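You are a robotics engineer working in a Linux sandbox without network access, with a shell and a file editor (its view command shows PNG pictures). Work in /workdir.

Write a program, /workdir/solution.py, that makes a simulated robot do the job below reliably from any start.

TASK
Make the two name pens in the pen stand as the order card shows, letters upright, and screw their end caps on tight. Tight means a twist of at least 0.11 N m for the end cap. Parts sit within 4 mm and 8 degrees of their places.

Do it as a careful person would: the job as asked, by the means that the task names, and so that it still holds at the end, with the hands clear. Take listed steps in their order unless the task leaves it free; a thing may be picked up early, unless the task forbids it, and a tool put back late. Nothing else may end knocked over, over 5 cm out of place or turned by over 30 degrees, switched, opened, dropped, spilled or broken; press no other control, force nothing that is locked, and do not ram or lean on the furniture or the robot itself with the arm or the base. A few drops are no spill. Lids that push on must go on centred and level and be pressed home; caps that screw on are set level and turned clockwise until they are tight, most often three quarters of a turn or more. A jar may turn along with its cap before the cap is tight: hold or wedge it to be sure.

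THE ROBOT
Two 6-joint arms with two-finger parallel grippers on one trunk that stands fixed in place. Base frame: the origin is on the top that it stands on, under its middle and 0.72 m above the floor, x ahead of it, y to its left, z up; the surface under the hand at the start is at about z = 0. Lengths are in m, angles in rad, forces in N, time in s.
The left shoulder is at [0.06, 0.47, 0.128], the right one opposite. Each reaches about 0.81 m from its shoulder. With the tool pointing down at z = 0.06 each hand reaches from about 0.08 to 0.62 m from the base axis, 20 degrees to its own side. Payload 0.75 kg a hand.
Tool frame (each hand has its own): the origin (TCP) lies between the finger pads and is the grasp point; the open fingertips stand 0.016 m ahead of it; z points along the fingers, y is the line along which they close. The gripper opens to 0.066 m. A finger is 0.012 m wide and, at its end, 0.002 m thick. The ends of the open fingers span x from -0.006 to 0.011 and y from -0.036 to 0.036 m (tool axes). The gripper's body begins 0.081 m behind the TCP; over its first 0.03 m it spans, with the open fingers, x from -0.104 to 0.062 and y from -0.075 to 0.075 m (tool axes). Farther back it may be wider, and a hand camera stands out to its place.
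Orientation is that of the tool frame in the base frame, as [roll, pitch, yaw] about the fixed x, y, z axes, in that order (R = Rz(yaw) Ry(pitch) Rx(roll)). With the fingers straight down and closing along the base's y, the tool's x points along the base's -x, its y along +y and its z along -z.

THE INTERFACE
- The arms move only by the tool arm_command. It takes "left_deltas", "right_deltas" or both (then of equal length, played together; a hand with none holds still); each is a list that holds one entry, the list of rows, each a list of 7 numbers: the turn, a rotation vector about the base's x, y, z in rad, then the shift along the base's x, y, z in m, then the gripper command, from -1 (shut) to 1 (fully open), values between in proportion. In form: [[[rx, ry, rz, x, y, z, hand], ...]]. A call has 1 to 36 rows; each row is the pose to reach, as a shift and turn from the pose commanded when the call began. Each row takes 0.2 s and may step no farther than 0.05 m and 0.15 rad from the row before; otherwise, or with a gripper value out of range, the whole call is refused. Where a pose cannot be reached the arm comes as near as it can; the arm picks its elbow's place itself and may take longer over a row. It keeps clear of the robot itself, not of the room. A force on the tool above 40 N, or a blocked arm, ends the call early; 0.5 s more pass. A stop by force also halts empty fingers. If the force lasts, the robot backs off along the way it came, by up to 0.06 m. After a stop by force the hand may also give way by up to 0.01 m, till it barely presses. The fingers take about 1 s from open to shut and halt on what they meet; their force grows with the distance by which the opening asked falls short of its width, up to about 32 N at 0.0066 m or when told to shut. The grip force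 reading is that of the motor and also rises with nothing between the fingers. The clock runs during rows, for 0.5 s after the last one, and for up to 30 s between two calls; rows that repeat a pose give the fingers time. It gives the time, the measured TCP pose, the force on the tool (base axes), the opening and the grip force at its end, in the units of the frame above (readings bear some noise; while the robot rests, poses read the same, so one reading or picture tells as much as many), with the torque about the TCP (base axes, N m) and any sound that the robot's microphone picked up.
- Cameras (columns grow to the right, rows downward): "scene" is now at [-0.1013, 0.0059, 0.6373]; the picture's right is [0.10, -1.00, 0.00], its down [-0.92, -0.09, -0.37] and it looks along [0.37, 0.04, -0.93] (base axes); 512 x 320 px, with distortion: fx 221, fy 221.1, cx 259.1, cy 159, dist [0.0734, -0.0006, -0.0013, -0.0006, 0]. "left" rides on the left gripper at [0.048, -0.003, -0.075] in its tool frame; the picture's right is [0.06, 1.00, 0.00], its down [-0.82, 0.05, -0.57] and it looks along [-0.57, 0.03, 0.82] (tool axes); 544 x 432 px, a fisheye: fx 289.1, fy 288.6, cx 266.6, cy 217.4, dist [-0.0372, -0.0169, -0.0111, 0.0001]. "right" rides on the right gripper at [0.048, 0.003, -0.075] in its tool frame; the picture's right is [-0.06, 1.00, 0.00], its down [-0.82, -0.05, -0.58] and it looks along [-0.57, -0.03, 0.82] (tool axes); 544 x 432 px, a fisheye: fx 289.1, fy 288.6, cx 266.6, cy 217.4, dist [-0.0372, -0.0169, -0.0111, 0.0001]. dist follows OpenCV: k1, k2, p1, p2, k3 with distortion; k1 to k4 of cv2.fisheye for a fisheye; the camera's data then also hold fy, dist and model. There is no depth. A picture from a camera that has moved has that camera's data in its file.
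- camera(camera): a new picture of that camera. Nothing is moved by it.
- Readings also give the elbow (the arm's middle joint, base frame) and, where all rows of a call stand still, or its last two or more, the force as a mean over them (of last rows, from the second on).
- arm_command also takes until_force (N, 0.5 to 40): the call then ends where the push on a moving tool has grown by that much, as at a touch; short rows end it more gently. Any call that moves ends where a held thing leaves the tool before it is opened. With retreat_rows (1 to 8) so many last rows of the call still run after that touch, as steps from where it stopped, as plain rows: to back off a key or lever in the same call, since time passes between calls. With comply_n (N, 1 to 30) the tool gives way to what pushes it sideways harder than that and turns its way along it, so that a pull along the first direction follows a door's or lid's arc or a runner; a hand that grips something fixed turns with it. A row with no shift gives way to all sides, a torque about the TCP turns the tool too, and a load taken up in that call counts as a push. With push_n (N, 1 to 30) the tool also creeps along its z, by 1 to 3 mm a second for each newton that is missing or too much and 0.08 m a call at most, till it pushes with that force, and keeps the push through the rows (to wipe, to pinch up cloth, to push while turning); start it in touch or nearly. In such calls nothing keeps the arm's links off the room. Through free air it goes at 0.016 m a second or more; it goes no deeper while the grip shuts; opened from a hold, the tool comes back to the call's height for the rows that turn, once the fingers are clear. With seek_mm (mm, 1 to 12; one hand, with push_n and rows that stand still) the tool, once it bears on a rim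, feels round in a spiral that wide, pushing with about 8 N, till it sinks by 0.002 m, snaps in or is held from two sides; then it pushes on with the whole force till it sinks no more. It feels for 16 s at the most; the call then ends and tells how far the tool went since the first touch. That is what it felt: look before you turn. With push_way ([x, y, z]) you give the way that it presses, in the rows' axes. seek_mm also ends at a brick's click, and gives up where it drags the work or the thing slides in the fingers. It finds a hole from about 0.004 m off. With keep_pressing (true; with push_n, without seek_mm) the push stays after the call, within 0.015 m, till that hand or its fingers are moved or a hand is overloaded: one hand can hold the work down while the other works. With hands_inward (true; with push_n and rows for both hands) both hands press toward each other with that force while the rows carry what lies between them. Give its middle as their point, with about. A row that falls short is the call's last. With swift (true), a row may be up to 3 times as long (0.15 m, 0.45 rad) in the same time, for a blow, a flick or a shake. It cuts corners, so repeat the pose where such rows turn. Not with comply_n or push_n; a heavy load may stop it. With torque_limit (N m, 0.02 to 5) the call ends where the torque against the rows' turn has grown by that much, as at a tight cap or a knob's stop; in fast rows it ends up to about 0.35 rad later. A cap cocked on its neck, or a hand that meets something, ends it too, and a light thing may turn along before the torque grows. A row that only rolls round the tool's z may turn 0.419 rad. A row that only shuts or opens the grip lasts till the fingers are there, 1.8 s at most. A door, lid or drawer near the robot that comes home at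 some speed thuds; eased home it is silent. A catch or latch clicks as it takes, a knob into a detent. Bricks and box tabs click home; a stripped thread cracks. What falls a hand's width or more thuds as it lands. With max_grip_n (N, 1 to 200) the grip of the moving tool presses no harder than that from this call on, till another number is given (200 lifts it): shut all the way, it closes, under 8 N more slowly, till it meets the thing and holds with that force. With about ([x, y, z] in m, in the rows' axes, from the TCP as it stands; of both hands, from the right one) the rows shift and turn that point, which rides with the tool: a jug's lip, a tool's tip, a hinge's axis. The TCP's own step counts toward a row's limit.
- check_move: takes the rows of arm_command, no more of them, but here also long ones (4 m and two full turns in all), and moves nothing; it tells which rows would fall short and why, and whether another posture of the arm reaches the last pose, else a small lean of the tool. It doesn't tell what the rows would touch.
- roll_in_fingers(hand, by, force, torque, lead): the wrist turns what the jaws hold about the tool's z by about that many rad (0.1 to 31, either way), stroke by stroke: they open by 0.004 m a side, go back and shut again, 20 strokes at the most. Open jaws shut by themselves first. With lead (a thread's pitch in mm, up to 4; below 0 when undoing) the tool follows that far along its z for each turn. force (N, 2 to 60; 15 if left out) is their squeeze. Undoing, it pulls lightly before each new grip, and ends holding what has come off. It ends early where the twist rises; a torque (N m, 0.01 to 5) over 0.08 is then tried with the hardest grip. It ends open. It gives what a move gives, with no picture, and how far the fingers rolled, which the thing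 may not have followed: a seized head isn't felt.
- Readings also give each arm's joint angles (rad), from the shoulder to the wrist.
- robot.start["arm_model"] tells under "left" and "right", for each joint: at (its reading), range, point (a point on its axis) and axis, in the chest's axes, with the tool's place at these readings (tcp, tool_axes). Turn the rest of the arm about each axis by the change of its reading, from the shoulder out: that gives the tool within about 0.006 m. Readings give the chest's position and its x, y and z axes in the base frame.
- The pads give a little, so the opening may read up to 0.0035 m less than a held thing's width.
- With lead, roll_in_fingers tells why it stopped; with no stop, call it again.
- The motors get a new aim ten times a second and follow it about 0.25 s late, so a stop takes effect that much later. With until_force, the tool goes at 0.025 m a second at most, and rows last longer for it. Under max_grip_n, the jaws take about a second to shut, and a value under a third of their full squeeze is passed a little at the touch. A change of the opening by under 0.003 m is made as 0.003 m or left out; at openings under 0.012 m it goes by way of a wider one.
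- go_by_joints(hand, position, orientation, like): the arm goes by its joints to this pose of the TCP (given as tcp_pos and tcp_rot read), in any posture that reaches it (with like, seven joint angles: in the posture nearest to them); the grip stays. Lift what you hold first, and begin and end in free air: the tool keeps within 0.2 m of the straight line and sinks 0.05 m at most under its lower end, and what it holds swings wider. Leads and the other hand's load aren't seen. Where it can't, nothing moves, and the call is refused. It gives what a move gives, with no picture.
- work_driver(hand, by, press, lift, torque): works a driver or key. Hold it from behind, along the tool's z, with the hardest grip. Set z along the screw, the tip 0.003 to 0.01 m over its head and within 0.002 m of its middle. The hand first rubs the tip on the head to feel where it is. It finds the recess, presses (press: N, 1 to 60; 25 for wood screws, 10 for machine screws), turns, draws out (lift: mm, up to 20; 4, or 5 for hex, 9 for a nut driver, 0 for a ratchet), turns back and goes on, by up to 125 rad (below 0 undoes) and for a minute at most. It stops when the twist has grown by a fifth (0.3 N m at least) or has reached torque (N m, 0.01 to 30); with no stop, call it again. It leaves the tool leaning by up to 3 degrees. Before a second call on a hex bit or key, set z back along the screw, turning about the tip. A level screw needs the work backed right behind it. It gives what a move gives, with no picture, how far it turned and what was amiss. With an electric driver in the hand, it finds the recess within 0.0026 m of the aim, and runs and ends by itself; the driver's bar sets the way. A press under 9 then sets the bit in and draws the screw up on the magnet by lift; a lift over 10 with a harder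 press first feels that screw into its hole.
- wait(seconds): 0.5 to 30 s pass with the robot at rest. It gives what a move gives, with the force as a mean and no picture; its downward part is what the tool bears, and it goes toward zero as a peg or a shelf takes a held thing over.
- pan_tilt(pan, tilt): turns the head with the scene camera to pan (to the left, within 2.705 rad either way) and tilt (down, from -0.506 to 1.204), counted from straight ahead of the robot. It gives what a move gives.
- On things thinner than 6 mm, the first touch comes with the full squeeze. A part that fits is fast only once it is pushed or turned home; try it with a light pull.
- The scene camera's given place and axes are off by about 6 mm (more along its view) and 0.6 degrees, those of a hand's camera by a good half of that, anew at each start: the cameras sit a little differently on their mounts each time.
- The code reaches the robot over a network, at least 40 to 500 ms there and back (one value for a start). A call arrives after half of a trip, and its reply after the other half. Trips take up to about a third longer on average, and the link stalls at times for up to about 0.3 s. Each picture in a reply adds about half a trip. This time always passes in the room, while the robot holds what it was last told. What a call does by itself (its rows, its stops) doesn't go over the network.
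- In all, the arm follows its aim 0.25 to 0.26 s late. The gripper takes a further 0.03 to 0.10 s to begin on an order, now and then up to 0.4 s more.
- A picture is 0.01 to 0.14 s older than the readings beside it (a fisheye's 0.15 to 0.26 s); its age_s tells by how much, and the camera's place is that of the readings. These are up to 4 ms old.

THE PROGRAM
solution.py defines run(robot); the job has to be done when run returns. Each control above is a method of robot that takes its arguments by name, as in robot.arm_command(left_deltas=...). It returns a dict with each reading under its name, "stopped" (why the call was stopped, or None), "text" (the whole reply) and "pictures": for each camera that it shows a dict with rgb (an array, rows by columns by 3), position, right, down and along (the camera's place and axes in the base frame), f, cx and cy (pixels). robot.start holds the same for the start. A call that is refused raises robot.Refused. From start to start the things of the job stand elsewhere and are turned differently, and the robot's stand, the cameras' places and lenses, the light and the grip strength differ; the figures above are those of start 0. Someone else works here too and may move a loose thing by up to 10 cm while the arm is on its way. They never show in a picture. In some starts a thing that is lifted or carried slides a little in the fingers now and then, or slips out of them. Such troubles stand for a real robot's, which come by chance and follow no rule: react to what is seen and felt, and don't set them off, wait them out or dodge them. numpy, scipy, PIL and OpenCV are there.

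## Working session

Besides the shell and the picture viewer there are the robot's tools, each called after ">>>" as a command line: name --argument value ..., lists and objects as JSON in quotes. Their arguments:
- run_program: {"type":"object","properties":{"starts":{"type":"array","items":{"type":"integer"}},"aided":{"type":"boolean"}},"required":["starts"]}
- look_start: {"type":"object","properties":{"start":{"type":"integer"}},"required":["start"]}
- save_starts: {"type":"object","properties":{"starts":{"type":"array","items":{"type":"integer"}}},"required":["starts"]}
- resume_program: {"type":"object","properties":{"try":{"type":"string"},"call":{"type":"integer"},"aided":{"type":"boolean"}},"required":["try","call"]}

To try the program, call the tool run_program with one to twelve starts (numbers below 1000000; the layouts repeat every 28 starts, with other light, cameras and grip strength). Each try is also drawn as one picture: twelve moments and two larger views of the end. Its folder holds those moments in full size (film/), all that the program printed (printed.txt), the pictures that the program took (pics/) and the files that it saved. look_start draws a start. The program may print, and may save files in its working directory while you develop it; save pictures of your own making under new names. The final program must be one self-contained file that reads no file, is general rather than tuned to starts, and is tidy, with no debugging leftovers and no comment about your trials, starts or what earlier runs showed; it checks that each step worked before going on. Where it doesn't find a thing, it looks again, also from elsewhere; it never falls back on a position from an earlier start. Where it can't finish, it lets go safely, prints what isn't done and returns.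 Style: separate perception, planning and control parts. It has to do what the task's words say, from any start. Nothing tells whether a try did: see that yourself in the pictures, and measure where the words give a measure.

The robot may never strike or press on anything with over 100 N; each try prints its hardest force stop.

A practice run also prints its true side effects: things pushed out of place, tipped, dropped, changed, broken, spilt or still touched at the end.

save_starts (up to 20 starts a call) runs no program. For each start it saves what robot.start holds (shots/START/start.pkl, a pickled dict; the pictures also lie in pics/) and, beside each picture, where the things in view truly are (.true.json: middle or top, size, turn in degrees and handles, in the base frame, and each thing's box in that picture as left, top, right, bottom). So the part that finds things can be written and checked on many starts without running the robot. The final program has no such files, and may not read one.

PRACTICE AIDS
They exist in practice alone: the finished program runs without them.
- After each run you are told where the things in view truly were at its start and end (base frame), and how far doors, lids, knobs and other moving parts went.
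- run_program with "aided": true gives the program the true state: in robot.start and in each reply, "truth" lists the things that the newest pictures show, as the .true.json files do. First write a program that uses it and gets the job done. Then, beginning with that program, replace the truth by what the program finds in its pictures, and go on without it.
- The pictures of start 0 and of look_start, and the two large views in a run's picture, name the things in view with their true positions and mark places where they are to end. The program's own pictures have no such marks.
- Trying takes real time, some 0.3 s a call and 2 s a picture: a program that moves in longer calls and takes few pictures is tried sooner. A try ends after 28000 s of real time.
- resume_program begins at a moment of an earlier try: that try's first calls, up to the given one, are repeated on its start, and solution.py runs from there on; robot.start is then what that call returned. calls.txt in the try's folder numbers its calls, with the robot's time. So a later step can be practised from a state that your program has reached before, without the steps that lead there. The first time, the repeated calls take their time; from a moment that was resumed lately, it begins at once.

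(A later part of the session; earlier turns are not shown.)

View /workdir/v/a.png

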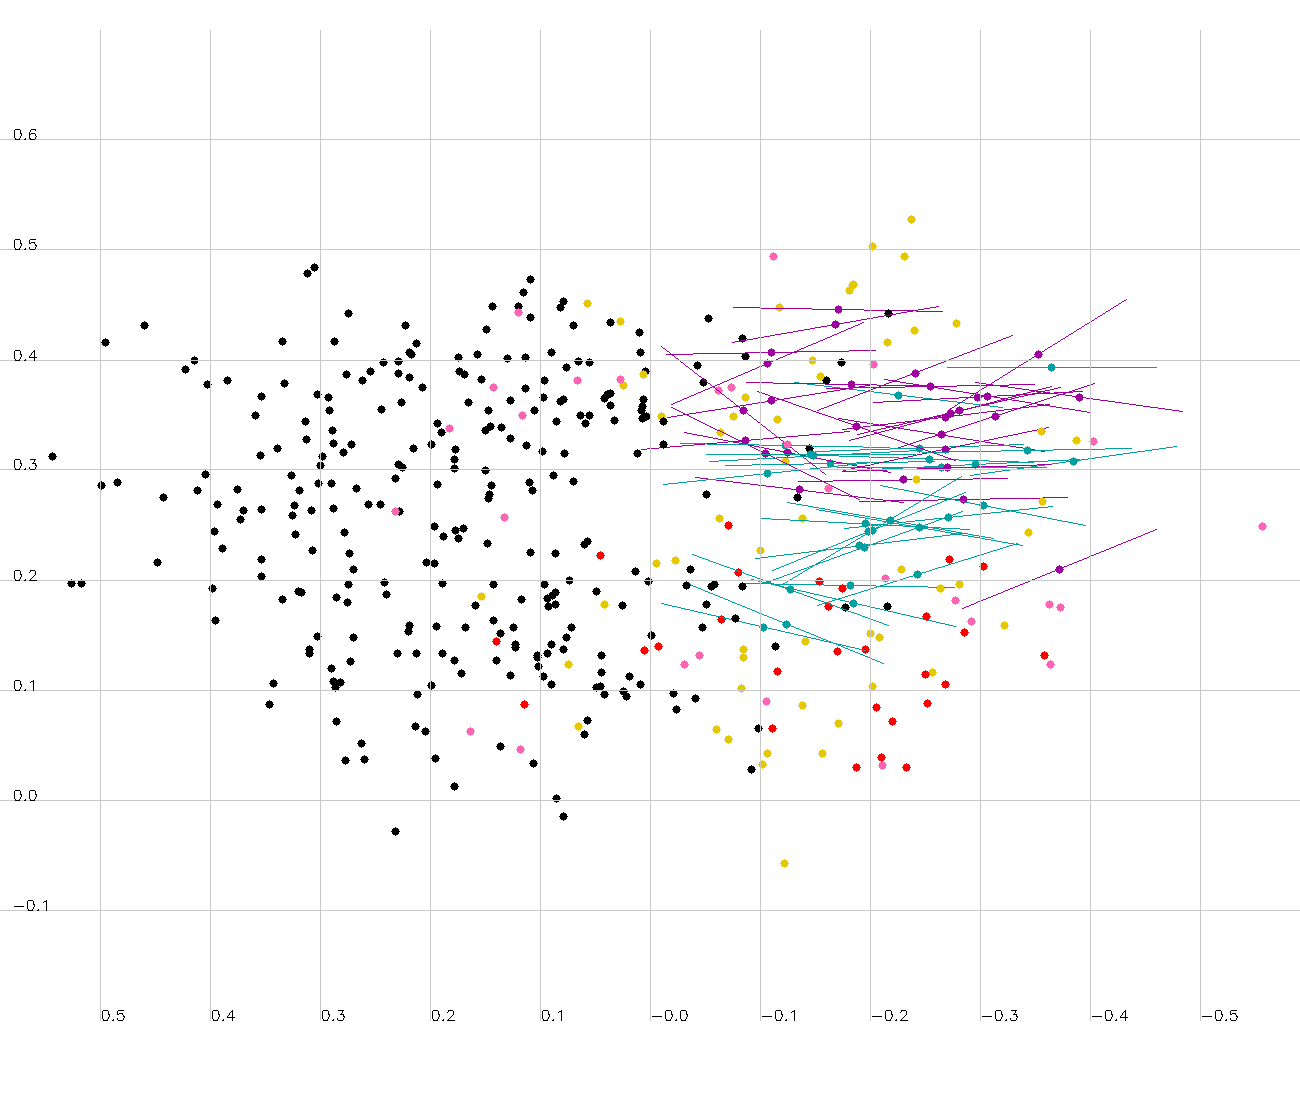

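```bash
cd /workdir; cat > base0.py <<'E'
import numpy as np, cv2, time, pickle, os, sys
from scipy.spatial.transform import Rotation as Rot
np.set_printoptions(precision=4, suppress=True, linewidth=200)
def Rz(a): return Rot.from_euler('z',a).as_matrix()
def Ry(a): return Rot.from_euler('y',a).as_matrix()
DOWN=np.diag([-1.,1,-1])
def tool(yaw,tilt=0.): return Rz(yaw)@Ry(-tilt)@DOWN
class A:
    def __init__(s,robot):
        s.r=robot; s.last=robot.start; s.log=[]
        s.cmd={h:s.pose(h) for h in('left','right')}; s.g={'left':1.,'right':1.}
    def pose(s,h): return np.array(s.last[h+'_tcp_pos']),Rot.from_euler('xyz',s.last[h+'_tcp_rot']).as_matrix()
    def rec(s,rep,tag=''):
        s.last=rep; s.log.append((tag,{h:(s.cmd[h][0].copy(),s.cmd[h][1].copy()) for h in s.cmd},rep)); return rep
    def move(s,h,p,R=None,g=None,step=.03,hold=0,tag='',**kw):
        p0,R0=s.cmd[h]; p=np.array(p,float)
        if R is None: R=R0
        if g is not None: s.g[h]=g
        rv=Rot.from_matrix(R@R0.T).as_rotvec(); d=p-p0
        n=int(max(1,np.ceil(np.linalg.norm(d)/step),np.ceil(np.linalg.norm(rv)/.14)))
        rows=[[*map(float,rv*(i+1)/n),*map(float,d*(i+1)/n),s.g[h]] for i in range(n)]
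        rows+=[rows[-1]]*hold
        rep=s.r.arm_command(**{h+'_deltas':[rows]},**kw); s.cmd[h]=(p,R)
        s.rec(rep,tag)
        q,Q=s.pose(h)
        print(tag,h,'cmd',p,'err mm',(q-p)*1000,'deg',np.degrees(Rot.from_matrix(Q@R.T).as_rotvec()),'F',rep[h+'_contact_force'],'w',rep[h+'_grip_width'],'t',rep['t'],rep['stopped'],list(rep['pictures']))
        return rep
    def pic(s,c,tag=''):
        rep=s.r.camera(camera=c); s.log.append((tag,None,rep)); return rep['pictures'][c]
    def save(s,n='log.pkl'): pickle.dump(s.log,open(n,'wb'))
E
cat base0.py > solution.py; cat >> solution.py <<'E'
def run(robot):
    print(os.getcwd(), dir(robot), sys.version)
    a=A(robot)
    r=a.move('left',[.25,.2,.2],tool(-.9)); print(r['text'])
    r=a.move('right',[.25,-.25,.2],tool(.9))
    r=robot.camera(camera='scene'); print(r['text'], r.keys())
    r=robot.pan_tilt(pan=0.0,tilt=0.9); print(r['text'],list(r['pictures']))
    r=robot.pan_tilt(pan=0.0,tilt=1.2); print(r['text'],list(r['pictures']))
    a.move('left',[.182,.117,.06],tool(-1.2,.5)); a.pic('left')
    a.move('left',[.182,.117,.03],tool(-1.2,.5)); a.pic('left')
    a.move('right',[.273,-.285,.06],tool(0.,0)); a.pic('right')
    a.move('right',[.273,-.2,.06],tool(0.,0)); a.pic('right')
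    a.move('right',[.1,-.21,.06],tool(1.57,0.5)); a.pic('right')
    a.move('right',[.039,-.21,.04],tool(1.57,0.5)); a.pic('right')
    a.move('right',[.22,-.12,.12],tool(1.2,0.5)); a.pic('right')
    r=robot.check_move(left_deltas=[[[0,0,0,.1,-.3,.2,1]]]); print(r)
    r=robot.wait(seconds=1); print(r['text'])
    a.save()
E
```

```text
(no output)
```

>>> run_program --starts '[0]' --aided true

```text
start 0: the program ran to its end; ended at 21 s after 21 calls; force stops 0; side effects: none; picture: runs/004_start0/film.png
truly, at the start (base frame, m): teal pen middle [0.368, -0.226, 0.006], turned 173.0 degrees; letter bead middle [0.049, 0.136, 0.008], turned 105.0 degrees; letter bead middle [0.133, 0.189, 0.008], turned -135.0 degrees; letter bead middle [0.295, 0.088, 0.008], turned -47.0 degrees; letter bead middle [0.175, -0.178, 0.008], turned -177.0 degrees; letter bead middle [0.401, 0.13, 0.008], turned -148.0 degrees; letter bead middle [0.347, 0.007, 0.008], turned 174.0 degrees; pink round bead middle [0.201, -0.214, 0.007], turned 149.0 degrees; purple pen middle [0.273, -0.285, 0.006], turned -179.0 degrees; yellow round bead middle [0.308, -0.123, 0.011], turned -80.0 degrees; letter bead middle [0.323, 0.271, 0.008], turned -86.0 degrees; letter bead middle [0.051, 0.262, 0.008], turned -26.0 degrees; letter bead middle [0.301, 0.178, 0.008], turned -137.0 degrees; letter bead middle [0.182, 0.117, 0.008], turned 99.0 degrees; yellow round bead middle [-0.058, -0.122, 0.011], turned 151.0 degrees; end cap middle [0.039, -0.21, 0.007], turned -137.0 degrees
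truly, at the end (base frame, m): teal pen middle [0.368, -0.226, 0.006], turned 173.0 degrees; letter bead middle [0.049, 0.136, 0.008], turned 105.0 degrees; letter bead middle [0.295, 0.088, 0.008], turned -47.0 degrees; letter bead middle [0.175, -0.178, 0.008], turned -177.0 degrees; letter bead middle [0.401, 0.13, 0.008], turned -148.0 degrees; letter bead middle [0.347, 0.007, 0.008], turned 174.0 degrees; pink round bead middle [0.201, -0.214, 0.007], turned 149.0 degrees; purple pen middle [0.273, -0.285, 0.006], turned -179.0 degrees; yellow round bead middle [0.308, -0.123, 0.011], turned -80.0 degrees; letter bead middle [0.323, 0.271, 0.008], turned -86.0 degrees; letter bead middle [0.051, 0.262, 0.008], turned -26.0 degrees; letter bead middle [0.301, 0.178, 0.008], turned -137.0 degrees; letter bead middle [0.182, 0.117, 0.008], turned 99.0 degrees; yellow round bead middle [-0.058, -0.122, 0.011], turned 151.0 degrees; end cap middle [0.039, -0.21, 0.007], turned -137.0 degrees; end cap middle [0.117, -0.243, 0.007], turned -170.0 degrees
08], 'size': [0.015, 0.015, 0.015], 'yaw': -177.0, 'tilt': 0, 'foot_top_z': [0.0, 0.015]}, {'name': 'letter bead', 'centre': [0.401, 0.13, 0.008], 'size': [0.015, 0.015, 0.015], 'yaw': -148.0, 'tilt': 0, 'foot_top_z': [0.0, 0.015]}, {'name': 'letter bead', 'centre': [0.347, 0.007, 0.008], 'size': [0.015, 0.015, 0.015], 'yaw': 174.0, 'tilt': 0, 'foot_top_z': [0.0, 0.015]}, {'name': 'pink round bead', 'centre': [0.201, -0.214, 0.007], 'size': [0.018, 0.018, 0.014], 'yaw': 149.0, 'tilt': 0, 'foot_top_z': [0.0, 0.014]}, {'name': 'purple pen', 'centre': [0.273, -0.285, 0.006], 'size': [0.013, 0.011, 0.19], 'yaw': -179.0, 'tilt': 90, 'foot_top_z': [-0.003, 0.014]}, {'name': 'yellow round bead', 'centre': [0.308, -0.123, 0.011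], 'size': [0.026, 0.026, 0.022], 'yaw': -80.0, 'tilt': 0, 'foot_top_z': [0.0, 0.022]}, {'name': 'letter bead', 'centre': [0.323, 0.271, 0.008], 'size': [0.015, 0.015, 0.015], 'yaw': -86.0, 'tilt': 0, 'foot_top_z': [0.0, 0.015]}, {'name': 'letter bead', 'centre': [0.051, 0.262, 0.008], 'size': [0.015, 0.015, 0.015], 'yaw': -26.0, 'tilt': 0, 'foot_top_z': [0.0, 0.015]}, {'name': 'letter bead', 'centre': [0.301, 0.178, 0.008], 'size': [0.015, 0.015, 0.015], 'yaw': -137.0, 'tilt': 0, 'foot_top_z': [0.0, 0.015]}, {'name': 'letter bead', 'centre': [0.182, 0.117, 0.008], 'size': [0.015, 0.015, 0.015], 'yaw': 99.0, 'tilt': 0, 'foot_top_z': [0.0, 0.015]}, {'name': 'yellow round bead', 'centre': [-0.058, -0.122, 0.011], 'size': [0.026, 0.026, 0.022], 'yaw': 151.0, 'tilt': 0, 'foot_top_z': [0.0, 0.022]}, {'name': 'end cap', 'centre': [0.039, -0.21, 0.007], 'size': [0.014, 0.014, 0.014], 'yaw': -137.0, 'tilt': 0, 'foot_top_z': [0.0, 0.014]}], 'pictures': {}}
t: 20.7
left_tcp_pos: [0.18, 0.1198, 0.035]
left_tcp_rot: [-3.124, 0.501, 1.946]
left_contact_force: [0.0, 0.9, 2.0]
left_mean force: [0.04, 0.14, 1.78]
left_torque: [0.04, 0.05, 0.07]
left_grip_width: 0.0661
left_grip_force: 0.1
left_joint angles: [1.243, 0.023, 0.0, 2.353, -0.019, 0.265, 0.059]
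left_elbow: [0.0808, 0.407, 0.427]
right_tcp_pos: [0.2165, -0.1246, 0.1175]
right_tcp_rot: [3.131, 0.498, -1.937]
right_contact_force: [-2.2, -4.4, -0.1]
right_mean force: [-2.22, -3.95, -0.48]
right_torque: [0.03, 0.02, 0.01]
right_grip_width: 0.0661
right_grip_force: 0.0
right_joint angles: [1.117, -0.134, 0.0, 2.19, 0.093, 0.593, -0.154]
right_elbow: [0.0678, -0.4529, 0.4331]
chest position: [-0.0, 0.0, 0.1282]
chest axes: [[1.0, 0.0, 0.0], [0.0, 1.0, 0.0], [0.0, 0.0, 1.0]]
head pan, tilt: [0.0, 1.203]
```

```bash
cd /workdir/runs/004_start0; ls . pics film; cut -c1-330 printed.txt | head -90; cat calls.txt | cut -c1-200
```

```text
.:
calls.txt
film
film.png
log.pkl
pics
printed.txt
solution.py

film:
00_0s.png
01_0s.png
02_4s.png
03_4s.png
04_9s.png
05_9s.png
06_16s.png
07_16s.png
08_21s.png
09_21s.png
10_21s.png
11_21s.png

pics:
000_left.json
000_left.png
000_right.json
000_right.png
000_scene.json
000_scene.png
003_scene.json
003_scene.png
007_left.json
007_left.png
010_left.json
010_left.png
012_right.json
012_right.png
014_right.json
014_right.png
017_right.json
017_right.png
019_right.json
019_right.png
021_right.json
021_right.png
/workdir/runs/004_start0 ['Refused', '__class__', '__delattr__', '__dict__', '__dir__', '__doc__', '__eq__', '__firstlineno__', '__format__', '__ge__', '__getattr__', '__getattribute__', '__getstate__', '__gt__', '__hash__', '__init__', '__init_subclass__', '__le__', '__lt__', '__module__', '__ne__', '__new__', '__reduce__', '__
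 left cmd [0.25 0.2  0.2 ] err mm [3.2 0.1 2. ] deg [0.2482 1.3417 0.3751] F [3.9, -4.5, 1.8] w 0.0661 t 2.0 None []
t: 2.0
left_tcp_pos: [0.2532, 0.2001, 0.202]
left_tcp_rot: [-3.126, -0.018, 2.248]
left_contact_force: [3.9, -4.5, 1.8]
left_torque: [0.14, 0.05, -0.03]
left_grip_width: 0.0661
left_grip_force: 0.0
left_joint angles: [0.941, -0.075, 0.0, 1.745, 0.016, 1.489, 0.044]
left_elbow: [0.082, 0.4401, 0.4321]
right_tcp_pos: [0.3197, -0.2695, 0.2817]
right_tcp_rot: [-3.131, -0.009, -3.14]
right_contact_force: [0.8, 1.5, 2.3]
right_torque: [-0.07, 0.13, -0.01]
right_grip_width: 0.0661
right_grip_force: 0.1
right_joint angles: [0.658, -0.08, 0.0, 1.485, -0.002, 1.751, 0.654]
right_elbow: [0.0879, -0.4489, 0.4319]
left joints allow a turn about the tool's z of: [2.967, -2.967]
chest position: [-0.0, 0.0, 0.1282]
chest axes: [[1.0, 0.0, 0.0], [0.0, 1.0, 0.0], [0.0, 0.0, 1.0]]
head pan, tilt: [0.099, 1.189]
 right cmd [ 0.25 -0.25  0.2 ] err mm [ 1.3 -1.1 -1.1] deg [-0.0956  0.7065 -0.3693] F [3.5, 3.8, 1.6] w 0.0661 t 3.9 None []
taken dict_keys(['stopped', 'text', 'taken', 'truth', 'pictures'])
t: 5.2
left_tcp_pos: [0.2518, 0.2009, 0.2016]
left_tcp_rot: [-3.126, -0.012, 2.246]
left_contact_force: [4.7, -5.3, 2.0]
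left_torque: [0.11, 0.1, -0.02]
left_grip_width: 0.0661
left_grip_force: 0.1
left_joint angles: [0.941, -0.082, 0.0, 1.756, 0.017, 1.482, 0.042]
left_elbow: [0.0797, 0.442, 0.4321]
right_tcp_pos: [0.2512, -0.2512, 0.1984]
right_tcp_rot: [3.131, -0.009, -2.248]
right_contact_force: [3.6, 4.2, 2.8]
right_torque: [-0.18, 0.04, 0.04]
right_grip_width: 0.0661
right_grip_force: 0.0
right_joint angles: [0.846, -0.215, 0.0, 1.904, 0.009, 1.461, -0.049]
right_elbow: [0.0559, -0.4739, 0.4341]
chest position: [-0.0, 0.0, 0.1282]
chest axes: [[1.0, 0.0, 0.0], [0.0, 1.0, 0.0], [0.0, 0.0, 1.0]]
head pan, tilt: [0.0, 0.899] []
t: 6.5
left_tcp_pos: [0.2517, 0.201, 0.2015]
left_tcp_rot: [-3.126, -0.012, 2.246]
left_contact_force: [2.5, -3.2, 1.3]
left_torque: [0.06, 0.05, 0.0]
left_grip_width: 0.0661
left_grip_force: 0.1
left_joint angles: [0.941, -0.084, 0.0, 1.756, 0.017, 1.482, 0.044]
left_elbow: [0.0797, 0.442, 0.4321]
right_tcp_pos: [0.251, -0.2513, 0.1984]
right_tcp_rot: [3.131, -0.009, -2.248]
right_contact_force: [3.0, 3.9, 1.5]
right_torque: [-0.1, 0.03, 0.02]
right_grip_width: 0.0661
right_grip_force: 0.0
right_joint angles: [0.846, -0.215, 0.0, 1.904, 0.009, 1.461, -0.049]
right_elbow: [0.0559, -0.4739, 0.4341]
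chest position: [-0.0, 0.0, 0.1282]
chest axes: [[1.0, 0.0, 0.0], [0.0, 1.0, 0.0], [0.0, 0.0, 1.0]]
head pan, tilt: [0.0, 1.201] []
 left cmd [0.182 0.117 0.06 ] err mm [-1.2  0.1  7.5] deg [-0.3986  1.1723 -0.3078] F [0.7, -0.9, 2.2] w 0.0661 t 8.2 None []
 left cmd [0.182 0.117 0.03 ] err mm [-1.3  1.3  7.5] deg [-0.5729  0.8323 -0.1731] F [0.8, -0.2, 3.4] w 0.0661 t 9.1 None []
 right cmd [ 0.273 -0.285  0.06 ] err mm [-3.3  0.3  6. ] deg [ 0.6093 -0.6279  0.4384] F [0.2, 1.3, 2.5] w 0.0661 t 11.2 None []
 right cmd [ 0.273 -0.2    0.06 ] err mm [-5.2 -5.  -0.3] deg [ 0.2064 -0.2861  0.2064] F [-2.6, -4.7, -1.4] w 0.0661 t 12.5 None []
 right cmd [ 0.1  -0.21  0.06] err mm [-0.4 -1.7  0.4] deg [-0.3429  0.4334  0.0968] F [1.3, 4.7, -1.0] w 0.0661 t 15.6 None []
 right cmd [ 0.039 -0.21   0.04 ] err mm [ 0.8 -0.1  5.1] deg [ 0.3474  0.7308 -0.0787] F [0.6, 0.6, 3.4] w 0.0661 t 16.8 None []
 right cmd [ 0.22 -0.12  0.12] err mm [-3.7 -5.  -2.8] deg [-0.0217  0.58    0.553 ] F [-1.8, -4.6, -0.8] w 0.0661 t 19.1 None []
{'stopped': None, 'text': 'left hand would fall short: row 1 (row 1: the arm would meet the other arm; short by 0.065 m and 0.0 rad; no clear posture reaches the last pose from here)', 'left hand would fall short': 'row 1 (row 1: the arm would meet the other arm; short by 0.065 m and 0.0 rad; no clear posture reaches the last po
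t: 20.7
left_tcp_pos: [0.18, 0.1198, 0.035]
left_tcp_rot: [-3.124, 0.501, 1.946]
left_contact_force: [0.0, 0.9, 2.0]
left_mean force: [0.04, 0.14, 1.78]
left_torque: [0.04, 0.05, 0.07]
left_grip_width: 0.0661
left_grip_force: 0.1
left_joint angles: [1.243, 0.023, 0.0, 2.353, -0.019, 0.265, 0.059]
left_elbow: [0.0808, 0.407, 0.427]
right_tcp_pos: [0.2165, -0.1246, 0.1175]
right_tcp_rot: [3.131, 0.498, -1.937]
right_contact_force: [-2.2, -4.4, -0.1]
right_mean force: [-2.22, -3.95, -0.48]
right_torque: [0.03, 0.02, 0.01]
right_grip_width: 0.0661
right_grip_force: 0.0
1 2.0 s arm_command
2 3.9 s arm_command
3 4.0 s camera
4 5.2 s pan_tilt
5 6.5 s pan_tilt
6 8.2 s arm_command
7 8.3 s camera
8 9.1 s arm_command
9 9.1 s camera
10 11.2 s arm_command
11 11.3 s camera
12 12.5 s arm_command
13 12.6 s camera
14 15.6 s arm_command
15 15.6 s camera
16 16.8 s arm_command
17 16.9 s camera
18 19.1 s arm_command
19 19.1 s camera
20 19.2 s check_move
21 20.7 s wait
```

View /workdir/runs/004_start0/film.png

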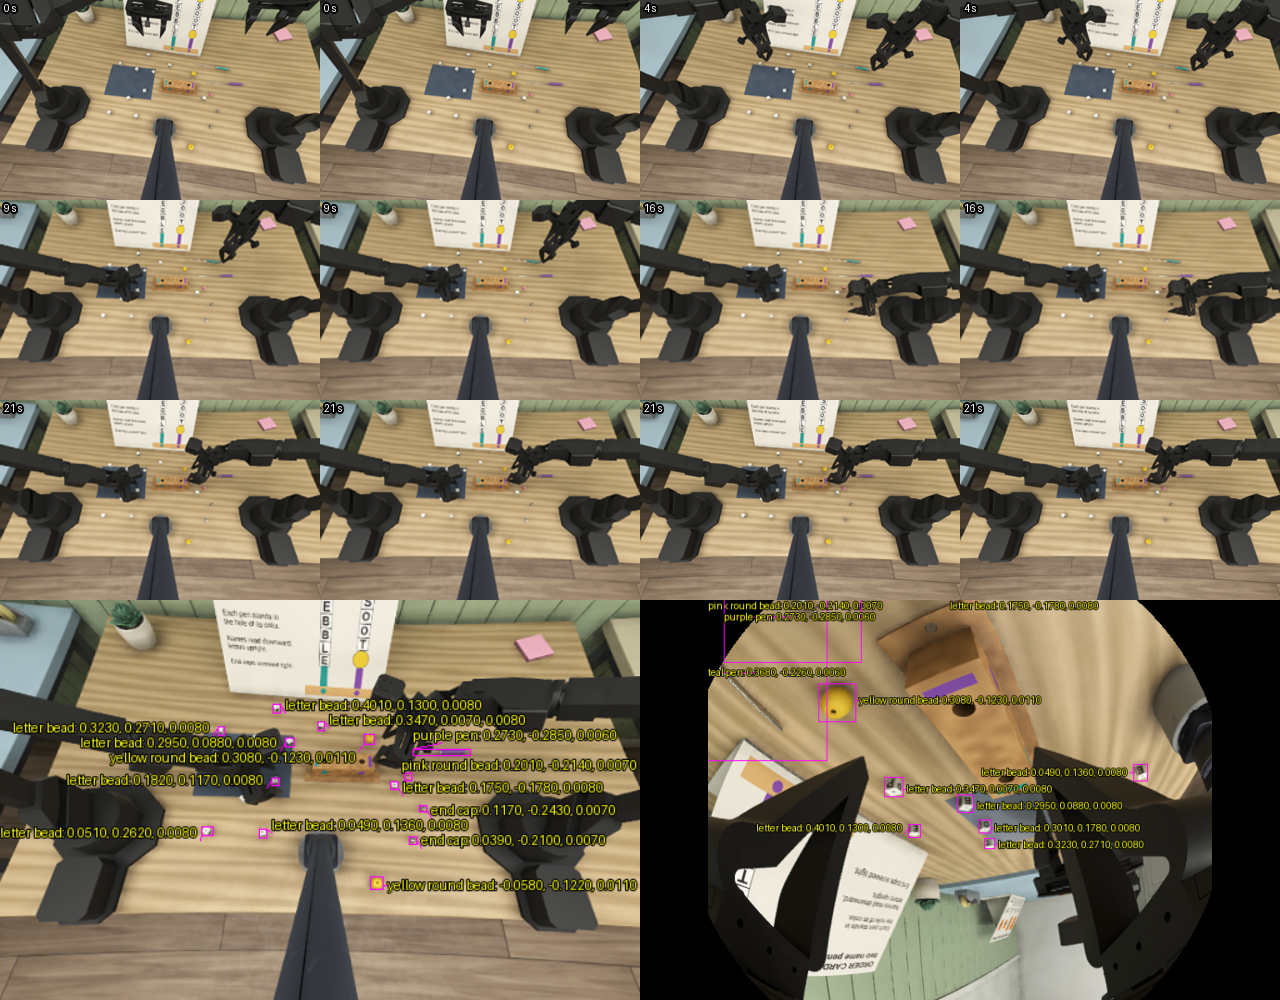

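```bash
cd /workdir; cat > mont.py <<'E'
import sys,cv2,numpy as np,glob,os
# usage: mont.py out cols scale files...
def mont(out,files,cols=3,scale=1.,crop=None,flip=True):
    ims=[]
    for f in files:
        im=cv2.imread(f)
        hand=im.shape[:2]==(432,544)
        if hand and flip: im=im[::-1,::-1]
        if crop is not None and hand: im=im[crop[1]:crop[3],crop[0]:crop[2]]
        im=cv2.resize(np.ascontiguousarray(im),None,fx=scale,fy=scale,interpolation=cv2.INTER_CUBIC if scale>=1 else cv2.INTER_AREA)
        cv2.putText(im,os.path.basename(f)[:-4],(3,14),0,.5,(0,255,255),1); ims.append(im)
    H=max(i.shape[0] for i in ims);W=max(i.shape[1] for i in ims)
    rows=(len(ims)+cols-1)//cols
    o=np.zeros((rows*H,cols*W,3),np.uint8)
    for k,im in enumerate(ims): o[k//cols*H:k//cols*H+im.shape[0],k%cols*W:k%cols*W+im.shape[1]]=im
    cv2.imwrite(out,o)
if __name__=='__main__':
    a=sys.argv[1:]; crop=None
    if a[0].startswith('c='): crop=[int(x) for x in a[0][2:].split(',')]; a=a[1:]
    mont('v/'+a[0]+'.png',a[3:],int(a[1]),float(a[2]),crop)
E
python3 mont.py a 3 1 runs/004_start0/pics/0{07,10,12,14,17,19}*.png
```

```text
(no output)
```

View /workdir/v/a.png

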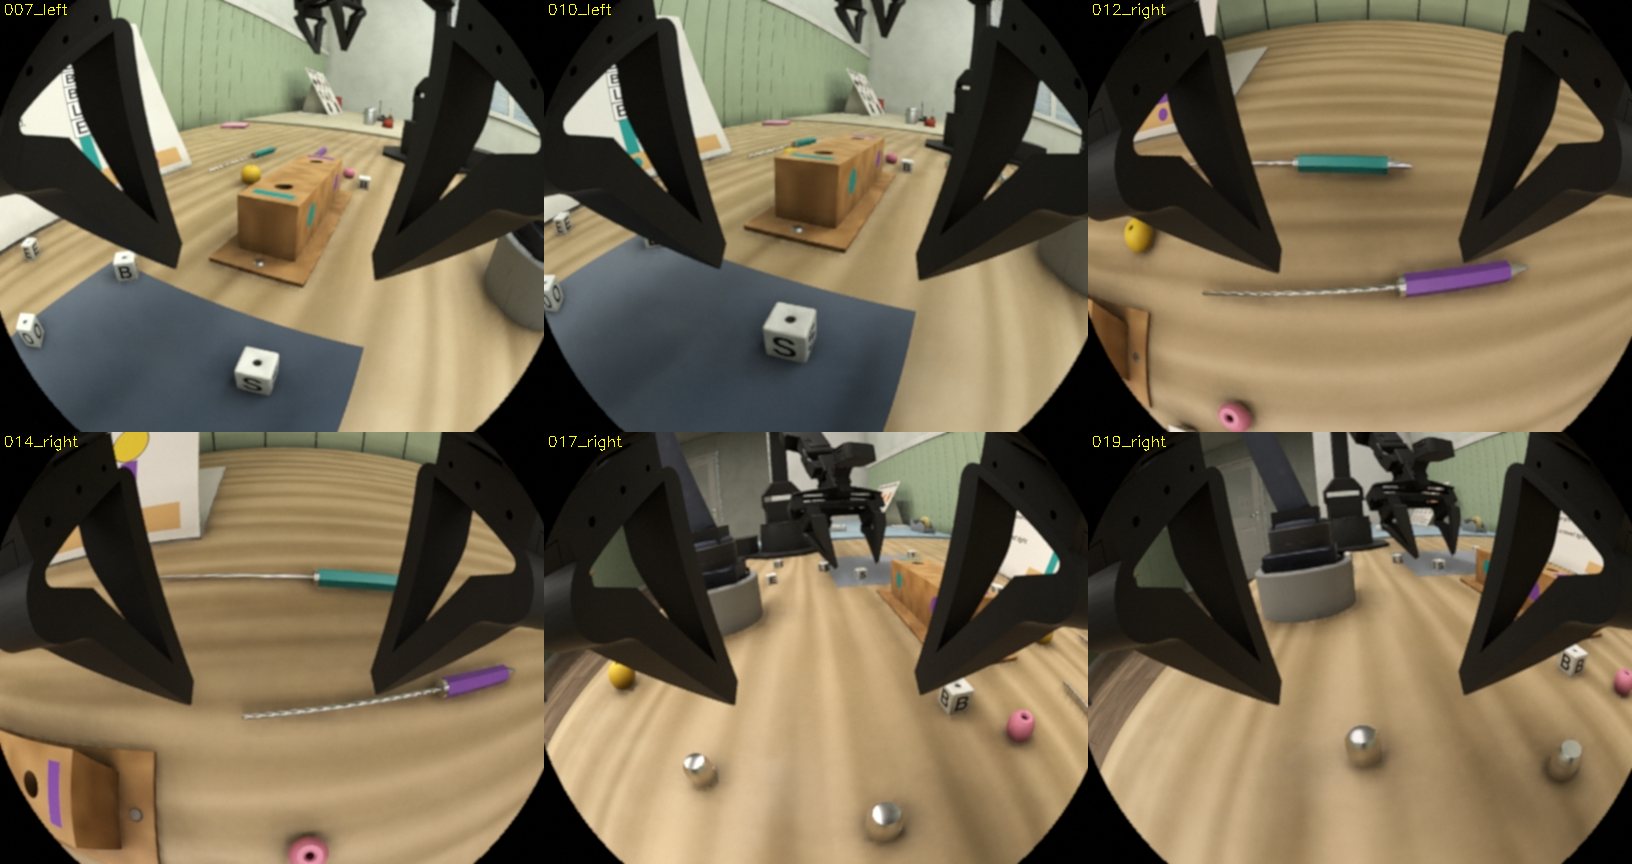

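```bash
cd /workdir; python3 -c "
import cv2,numpy as np
def c(f,x0,y0,x1,y1,s):
    im=cv2.imread('runs/004_start0/pics/'+f+'.png')[::-1,::-1][y0:y1,x0:x1]
    return cv2.resize(np.ascontiguousarray(im),None,fx=s,fy=s,interpolation=cv2.INTER_CUBIC)
o=np.zeros((1100,1500,3),np.uint8)
def put(im,x,y): o[y:y+im.shape[0],x:x+im.shape[1]]=im
put(c('012_right',100,240,460,320,4),0,0)
put(c('019_right',245,280,305,350,5),0,330)
put(c('019_right',445,295,505,365,5),300,330)
put(c('010_left',210,295,280,370,5),600,330)
put(c('021_right',100,180,400,432,1.7),960,330)
put(c('014_right',0,290,200,432,2.8),0,700)
put(c('014_right',270,390,350,432,5),600,720)
cv2.imwrite('v/a.png',o)
"
```

```text
(no output)
```

View /workdir/v/a.png

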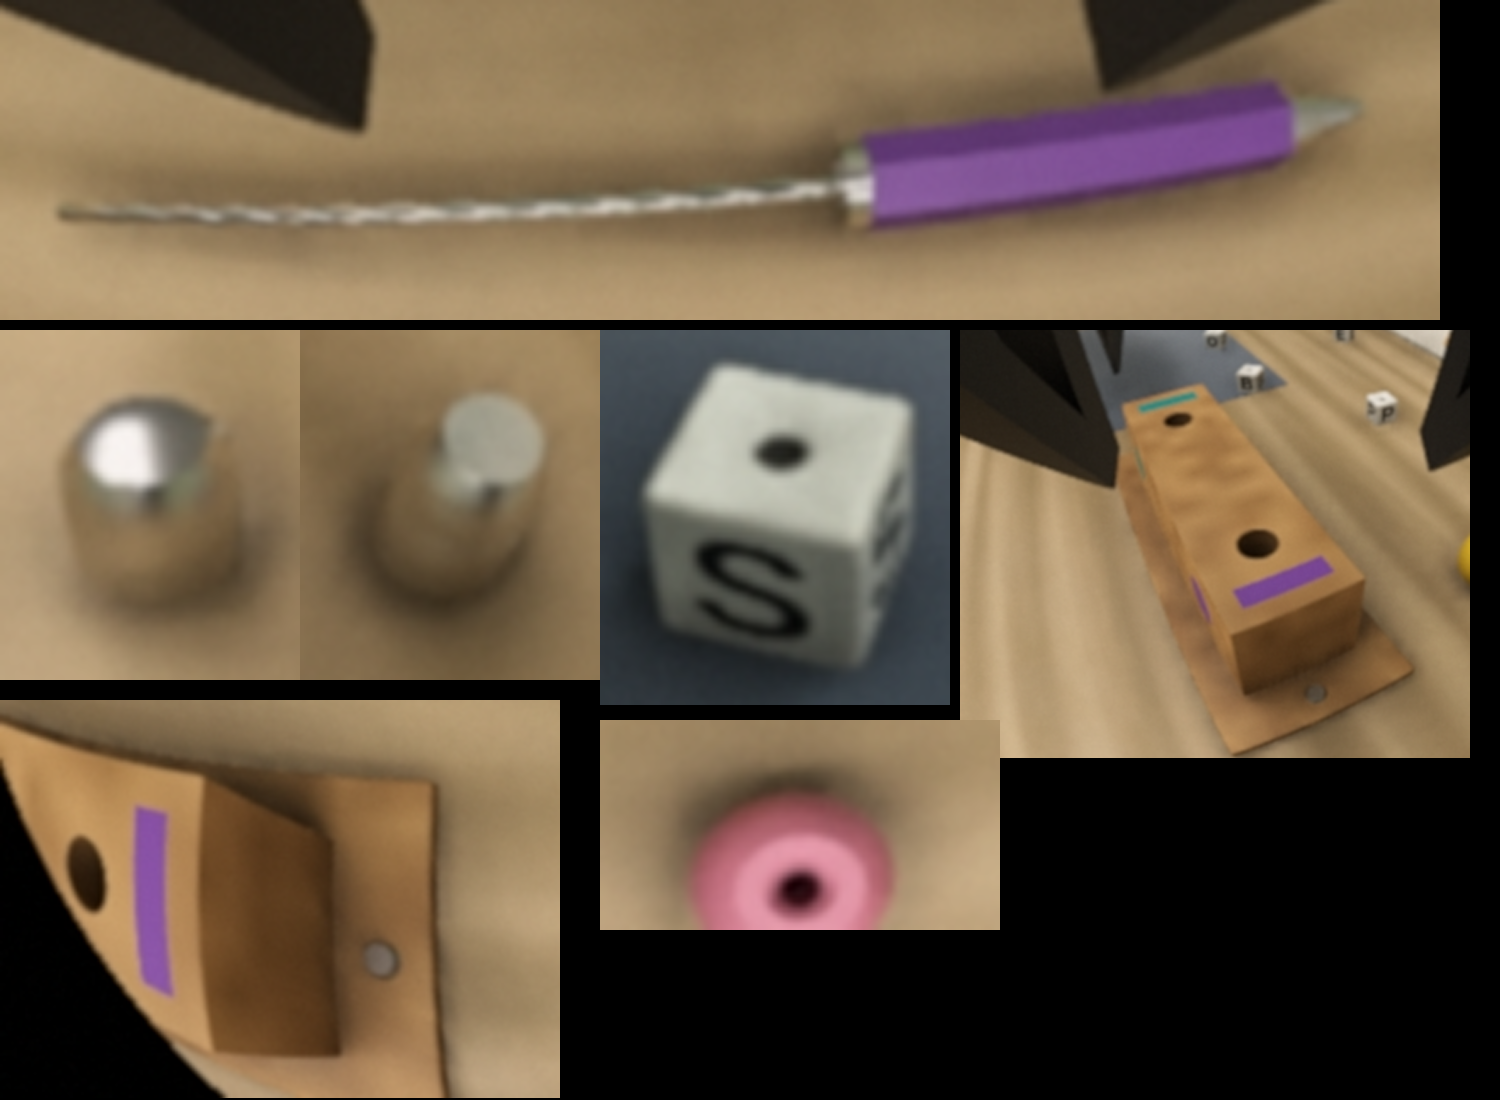

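```bash
cd /workdir; cat >> base0.py <<'E'
class Kin:
    def __init__(s,m,chest):
        idx=[0,1,3,4,5,6]; s.idx=idx
        s.at=np.array(m['at'])[idx]; s.pt=np.array(m['point'])[idx]+chest; s.ax=np.array(m['axis'])[idx]; s.ax/=np.linalg.norm(s.ax,axis=1)[:,None]
        s.p0=np.array(m['tcp'])+chest; s.R0=Rot.from_matrix(np.array(m['tool_axes']).T).as_matrix()
    def fk(s,q,jac=False):
        R=np.eye(3); t=np.zeros(3); A=[];P=[]
        for a,p,d in zip(s.ax,s.pt,q-s.at):
            A.append(R@a);P.append(R@p+t)
            r=Rot.from_rotvec(a*d).as_matrix(); t=R@(p-r@p)+t; R=R@r
        p=R@s.p0+t; R=R@s.R0
        if not jac: return p,R
        A=np.array(A);P=np.array(P)
        return p,R,np.vstack([np.cross(A,p-P).T,A.T])
    def ik(s,p,R,q):
        q=np.array(q,float)
        for i in range(30):
            a,B,J=s.fk(q,True); e=np.r_[p-a,Rot.from_matrix(R@B.T).as_rotvec()]
            d=np.linalg.solve(J.T@J+1e-8*np.eye(6),J.T@e); q+=d*min(1,.3/max(1e-9,abs(d).max()))
            if abs(e).max()<1e-7: break
        return q
E
cat base0.py > solution.py; cat >> solution.py <<'E'
def run(robot):
    a=A(robot); h='right'
    K=Kin(robot.start['arm_model'][h],np.array(robot.start['chest position']))
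    def rep(tag):
        qr=np.array(a.last[h+'_joint angles'])[K.idx]; q=K.ik(*a.pose(h),qr); qc=K.ik(*a.cmd[h],qr)
        print('   Q',tag,'q',q,'q-read',(q-qr)*1000,'cmd-q',(qc-q)*1000)
    a.move('left',[.25,.3,.2],tool(-.9))
    a.move(h,[.22,-.08,.2],tool(1.2,.5)); rep('arr')
    for i in range(6):
        a.rec(robot.wait(seconds=1),'w'); rep('wait')
    q0=K.ik(*a.cmd[h],np.array(a.last[h+'_joint angles'])[K.idx])
    for j in range(6):
        for d in [2,4,6,8,10,12,14,16,20,24,28,24,20,16,12,8,4,0,-4,-8,-12,-16,-20,-24,-28,0]:
            q=q0.copy(); q[j]+=d*1e-3*(1 if j<3 else 2)
            a.move(h,*K.fk(q),tag=f'j{j} {d}'); rep(f'j{j} {d}')
    a.save()
E
```

```text
(no output)
```

>>> run_program --starts '[0]'

```text
start 0: the program ran to its end; ended at 134 s after 164 calls; force stops 0; side effects: none; picture: runs/005_start0/film.png
truly, at the start (base frame, m): teal pen middle [0.368, -0.226, 0.006], turned 173.0 degrees; letter bead middle [0.049, 0.136, 0.008], turned 105.0 degrees; letter bead middle [0.133, 0.189, 0.008], turned -135.0 degrees; letter bead middle [0.295, 0.088, 0.008], turned -47.0 degrees; letter bead middle [0.175, -0.178, 0.008], turned -177.0 degrees; letter bead middle [0.401, 0.13, 0.008], turned -148.0 degrees; letter bead middle [0.347, 0.007, 0.008], turned 174.0 degrees; pink round bead middle [0.201, -0.214, 0.007], turned 149.0 degrees; purple pen middle [0.273, -0.285, 0.006], turned -179.0 degrees; yellow round bead middle [0.308, -0.123, 0.011], turned -80.0 degrees; letter bead middle [0.323, 0.271, 0.008], turned -86.0 degrees; letter bead middle [0.051, 0.262, 0.008], turned -26.0 degrees; letter bead middle [0.301, 0.178, 0.008], turned -137.0 degrees; letter bead middle [0.182,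 0.117, 0.008], turned 99.0 degrees; yellow round bead middle [-0.058, -0.122, 0.011], turned 151.0 degrees; end cap middle [0.039, -0.21, 0.007], turned -137.0 degrees
truly, at the end (base frame, m): teal pen middle [0.368, -0.226, 0.006], turned 173.0 degrees; letter bead middle [0.049, 0.136, 0.008], turned 105.0 degrees; letter bead middle [0.133, 0.189, 0.008], turned -135.0 degrees; letter bead middle [0.295, 0.088, 0.008], turned -47.0 degrees; letter bead middle [0.175, -0.178, 0.008], turned -177.0 degrees; letter bead middle [0.401, 0.13, 0.008], turned -148.0 degrees; letter bead middle [0.347, 0.007, 0.008], turned 174.0 degrees; pink round bead middle [0.201, -0.214, 0.007], turned 149.0 degrees; purple pen middle [0.273, -0.285, 0.006], turned -179.0 degrees; yellow round bead middle [0.308, -0.123, 0.011], turned -80.0 degrees; letter bead middle [0.323, 0.271, 0.008], turned -86.0 degrees; letter bead middle [0.051, 0.262, 0.008], turned -26.0 degrees; letter bead middle [0.301, 0.178, 0.008], turned -137.0 degrees; letter bead middle [0.182, 0.117, 0.008], turned 99.0 degrees; yellow round bead middle [-0.058, -0.122, 0.011], turned 151.0 degrees; end cap middle [0.039, -0.21, 0.007], turned -137.0 degrees
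0752] F [-1.2, -1.2, -0.7] w 0.0661 t 128.4 None []
   Q j5 -4 q [ 1.1728 -0.095   1.8643  0.0233  0.8814 -0.0463] q-read [-0.1747  1.0188  0.2584  0.2585  0.4428 -1.3305] cmd-q [ 3.1233  1.7246 -8.8394 -8.3792 -1.1424  6.862 ]
j5 -8 right cmd [ 0.22 -0.08  0.2 ] err mm [-1.7996 -1.6993 -2.4995] deg [-0.1404  0.6049  0.4745] F [-0.2, 0.5, -1.1] w 0.0661 t 129.2 None []
   Q j5 -8 q [ 1.1719 -0.0956  1.8646  0.0325  0.8802 -0.0654] q-read [ 0.8653  0.3703  0.5948 -0.454  -0.8323  0.5769] cmd-q [  4.0832   2.3731  -9.1758 -17.6667   0.1327  17.9547]
j5 -12 right cmd [ 0.22 -0.08  0.2 ] err mm [-0.7994 -2.0989 -2.5993] deg [-0.1531  0.5635  0.0444] F [0.4, 2.8, 1.0] w 0.0661 t 130.0 None []
   Q j5 -12 q [ 1.1712 -0.0956  1.8649  0.0275  0.8796 -0.0646] q-read [ 0.1534  0.3616  0.9477  1.5026 -0.4288 -1.6017] cmd-q [  4.7952   2.3818  -9.5287 -12.6233   0.7292   9.1332]
j5 -16 right cmd [ 0.22 -0.08  0.2 ] err mm [-1.3992 -1.6985 -2.3991] deg [-0.0417  0.7005  0.13  ] F [-0.7, 0.3, -0.2] w 0.0661 t 130.7 None []
   Q j5 -16 q [ 1.1713 -0.0957  1.8647  0.0317  0.8791 -0.0751] q-read [ 0.297   0.2619  0.7011  0.7273 -0.8916 -0.0817] cmd-q [  4.6515   2.4815  -9.2821 -16.848    1.1919  11.6132]
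j5 -20 right cmd [ 0.22 -0.08  0.2 ] err mm [-0.799  -2.4981 -2.5989] deg [-0.2602  0.5797 -0.1486] F [-0.5, -1.3, -0.9] w 0.0661 t 131.5 None []
   Q j5 -20 q [ 1.1719 -0.0959  1.8647  0.0244  0.8819 -0.0752] q-read [ 0.9092  0.0658  0.6748 -1.6134 -1.1227  1.8316] cmd-q [ 4.0394  2.6776 -9.2559 -9.5072 -1.5769  3.7   ]
j5 -24 right cmd [ 0.22 -0.08  0.2 ] err mm [-0.9988 -2.2978 -2.4986] deg [-0.2341  0.6386 -0.0034] F [-1.0, -2.1, -0.8] w 0.0661 t 132.5 None []
   Q j5 -24 q [ 1.1714 -0.0956  1.864   0.0276  0.8823 -0.0873] q-read [ 0.367   0.3663  0.027  -0.4496 -0.7221  1.6536] cmd-q [  4.5816   2.3771  -8.6081 -12.6711  -1.9776   7.878 ]
j5 -28 right cmd [ 0.22 -0.08  0.2 ] err mm [-1.0986 -1.3974 -2.1984] deg [-0.0042  0.5792  0.0584] F [1.3, 2.2, 1.1] w 0.0661 t 133.2 None []
   Q j5 -28 q [ 1.1721 -0.0953  1.864   0.0286  0.8779 -0.0961] q-read [ 1.0902  0.6604  0.0098 -1.4484 -0.089   1.9132] cmd-q [  3.8584   2.083   -8.5908 -13.6723   2.3893   8.6183]
j5 0 right cmd [ 0.22 -0.08  0.2 ] err mm [-0.9 -1.5 -2.2] deg [-0.0939  0.3922  0.329 ] F [1.3, 0.9, -0.1] w 0.0661 t 134.0 None []
   Q j5 0 q [ 1.172  -0.0953  1.8638  0.0274  0.8783 -0.0453] q-read [ 0.9724  0.7378 -0.1723 -2.586   0.2799  1.6676] cmd-q [  3.9761   2.0056  -8.4087 -12.5347   2.0205  13.8639]
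```

```bash
cd /workdir; python3 -c "import matplotlib; print(matplotlib.__version__)"; cat > an1.py <<'E'
from base0 import *
log=pickle.load(open('runs/005_start0/log.pkl','rb'))
st=pickle.load(open('shots/0/start.pkl','rb')); h='right'
K=Kin(st['arm_model'][h],np.array(st['chest position']))
Q=[];C=[];Rd=[];tags=[]
for tag,cmd,r in log[1:]:
    qr=np.array(r[h+'_joint angles'])[K.idx]
    Q.append(K.ik(np.array(r[h+'_tcp_pos']),Rot.from_euler('xyz',r[h+'_tcp_rot']).as_matrix(),qr)); C.append(K.ik(*cmd[h],qr)); Rd.append(qr); tags.append(tag)
Q=np.array(Q);C=np.array(C);Rd=np.array(Rd)
for i in range(7): print(tags[i],(C[i]-Q[i])*1e3,(C[i]-Rd[i])*1e3)
for j in range(6):
    s=slice(7+26*j,7+26*j+26)
    print(j,'cmd ',np.round((C[s,j]-C[0,j])*1e3).astype(int)); print(j,'got ',np.round((Q[s,j]-C[0,j])*1e3,1).tolist());print(j,'read',np.round((Rd[s,j]-C[0,j])*1e3).astype(int))
E
python3 an1.py
```

```text
 [  5.6333   8.9181  -0.3055 -14.4937  -5.0179  10.1608] [  4.9486   9.7434   0.419  -15.1207  -4.6996  10.5315]
w [  4.705    9.0934  -3.2006 -16.6751  -0.3554  10.822 ] [  4.9486   7.7434  -1.581  -16.1207  -0.6996  10.5315]
w [  4.5143   8.2621  -2.9903 -16.4651  -1.7271  10.5113] [  4.9486   7.7434  -3.581  -16.1207  -0.6996  10.5315]
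w [  4.9632   7.4701  -3.4773 -16.7784  -0.4626  11.135 ] [  4.9486   7.7434  -3.581  -16.1207  -0.6996  10.5315]
w [  6.2887   6.5277  -2.8223 -20.0881  -2.3035  14.3831] [  4.9486   7.7434  -5.581  -16.1207  -0.6996  10.5315]
w [  6.2456   7.063   -4.429  -20.0922  -1.2313  14.3768] [  4.9486   7.7434  -5.581  -18.1207   0.3004  10.5315]
w [  6.3661   7.1745  -5.5698 -20.1969  -0.2067  14.577 ] [  4.9486   5.7434  -5.581  -18.1207   0.3004  10.5315]
0 cmd  [  2   4   6   8  10  12  14  16  20  24  28  24  20  16  12   8   4   0  -4  -8 -12 -16 -20 -24 -28   0]
0 got  [-5.4, -1.5, -1.4, 3.4, 3.4, 5.3, 7.6, 7.6, 13.3, 18.3, 18.7, 17.9, 17.6, 12.4, 9.4, 2.5, 1.1, -2.2, -7.9, -12.4, -13.8, -19.6, -27.2, -27.9, -30.6, -7.2]
0 read [ -5  -1  -1   4   4   6   7   7  13  18  18  18  18  11   9   2   2  -3  -8 -12 -14 -21 -28 -28 -31  -7]
1 cmd  [  2   4   6   8  10  12  14  16  20  24  28  24  20  16  12   8   4   0  -4  -8 -12 -16 -20 -24 -28   0]
1 got  [-3.1, -2.4, -3.3, -1.1, -0.1, 4.3, 4.4, 4.5, 7.9, 10.0, 18.0, 18.4, 17.8, 17.7, 18.5, 18.1, 17.6, 12.5, 10.5, 6.9, 2.3, -1.4, -2.6, -7.3, -10.9, -6.9]
1 read [ -3  -3  -3  -1  -1   4   4   4   7   9  18  18  18  18  18  18  16  13  11   6   2  -1  -3  -8 -12  -8]
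2 cmd  [  2   4   6   8  10  12  14  16  20  24  28  24  20  16  12   8   4   0  -4  -8 -12 -16 -20 -24 -28   0]
2 got  [5.1, 5.9, 8.1, 9.8, 9.3, 9.9, 10.5, 18.0, 19.0, 20.8, 28.8, 28.3, 27.1, 23.7, 22.4, 21.2, 13.8, 9.0, 8.3, 3.9, -3.3, -8.0, -11.5, -17.6, -22.0, -3.1]
2 read [  6   6   7  11  11  11  11  16  18  21  28  28  28  25  23  21  14   9   7   4  -5  -7 -10 -17 -22  -3]
3 cmd  [  4   8  12  16  20  24  28  32  40  48  56  48  40  32  24  16   8   0  -8 -16 -24 -32 -40 -48 -56   0]
3 got  [14.1, 23.3, 23.3, 24.5, 29.1, 29.0, 35.7, 41.3, 50.1, 54.4, 61.6, 63.9, 50.7, 50.1, 37.5, 29.4, 26.6, 17.1, 7.2, 0.7, -4.8, -16.5, -20.0, -33.0, -39.6, 4.1]
3 read [ 16  23  23  23  30  30  36  43  50  55  60  65  53  50  39  29  27  16   6  -1  -6 -17 -20 -32 -41   2]
4 cmd  [  4   8  12  16  20  24  28  32  40  48  56  48  40  32  24  16   8   0  -8 -16 -24 -32 -40 -48 -56   0]
4 got  [0.8, 7.3, 9.7, 19.5, 19.4, 26.5, 29.2, 28.9, 36.2, 44.9, 54.3, 53.9, 41.8, 41.8, 33.0, 22.9, 8.2, 6.6, -8.2, -8.1, -15.3, -22.3, -30.7, -40.1, -48.2, -0.8]
4 read [  3  10  10  19  19  26  31  31  38  45  54  54  43  43  33  22  10   7  -7  -7 -14 -21 -32 -39 -47  -2]
5 cmd  [  4   8  12  16  20  24  28  32  40  48  56  48  40  32  24  16   8   0  -8 -16 -24 -32 -40 -48 -56   0]
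5 got  [-14.8, -14.8, -11.4, -13.1, 0.3, 4.6, 4.4, 4.4, 21.5, 34.1, 48.6, 41.9, 29.3, 23.8, 20.0, 6.3, -2.3, -12.0, -14.9, -34.0, -33.1, -43.6, -43.7, -55.9, -64.6, -13.9]
5 read [-14 -14 -13 -11   0   5   5   5  22  34  48  40  33  26  22   7  -4 -11 -14 -35 -32 -44 -46 -58 -67 -16]Traceback (most recent call last):
  File "<string>", line 1, in <module>
    import matplotlib; print(matplotlib.__version__)
    ^^^^^^^^^^^^^^^^^
ModuleNotFoundError: No module named 'matplotlib'
```

```bash
cd /workdir; cat base0.py > solution.py; cat >> solution.py <<'E'
def run(robot):
    a=A(robot); rng=np.random.default_rng(0)
    a.move('right',[.25,-.35,.2],tool(.9))
    for h,sg in(('left',1),('right',-1)):
        n=0
        while n<30:
            p=np.array([rng.uniform(.1,.33),sg*rng.uniform(-.05,.3),rng.uniform(.09,.24)])
            sh=np.array([.06,.47*sg]); d=p[:2]-sh; r=np.linalg.norm(d)
            if r>.52 or r<.25 or np.hypot(*p[:2])<.2: continue
            yaw=np.arctan2(d[1],d[0])+rng.uniform(-.9,.9); tilt=rng.uniform(-.3,.6)
            a.move(h,p,tool(yaw,tilt),hold=2); a.rec(robot.wait(seconds=.5),'w'); a.pic(h); n+=1
        a.move(h,[.28,.4*sg,.25],tool(-.5*sg))
    a.save()
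E
```

```text
(no output)
```

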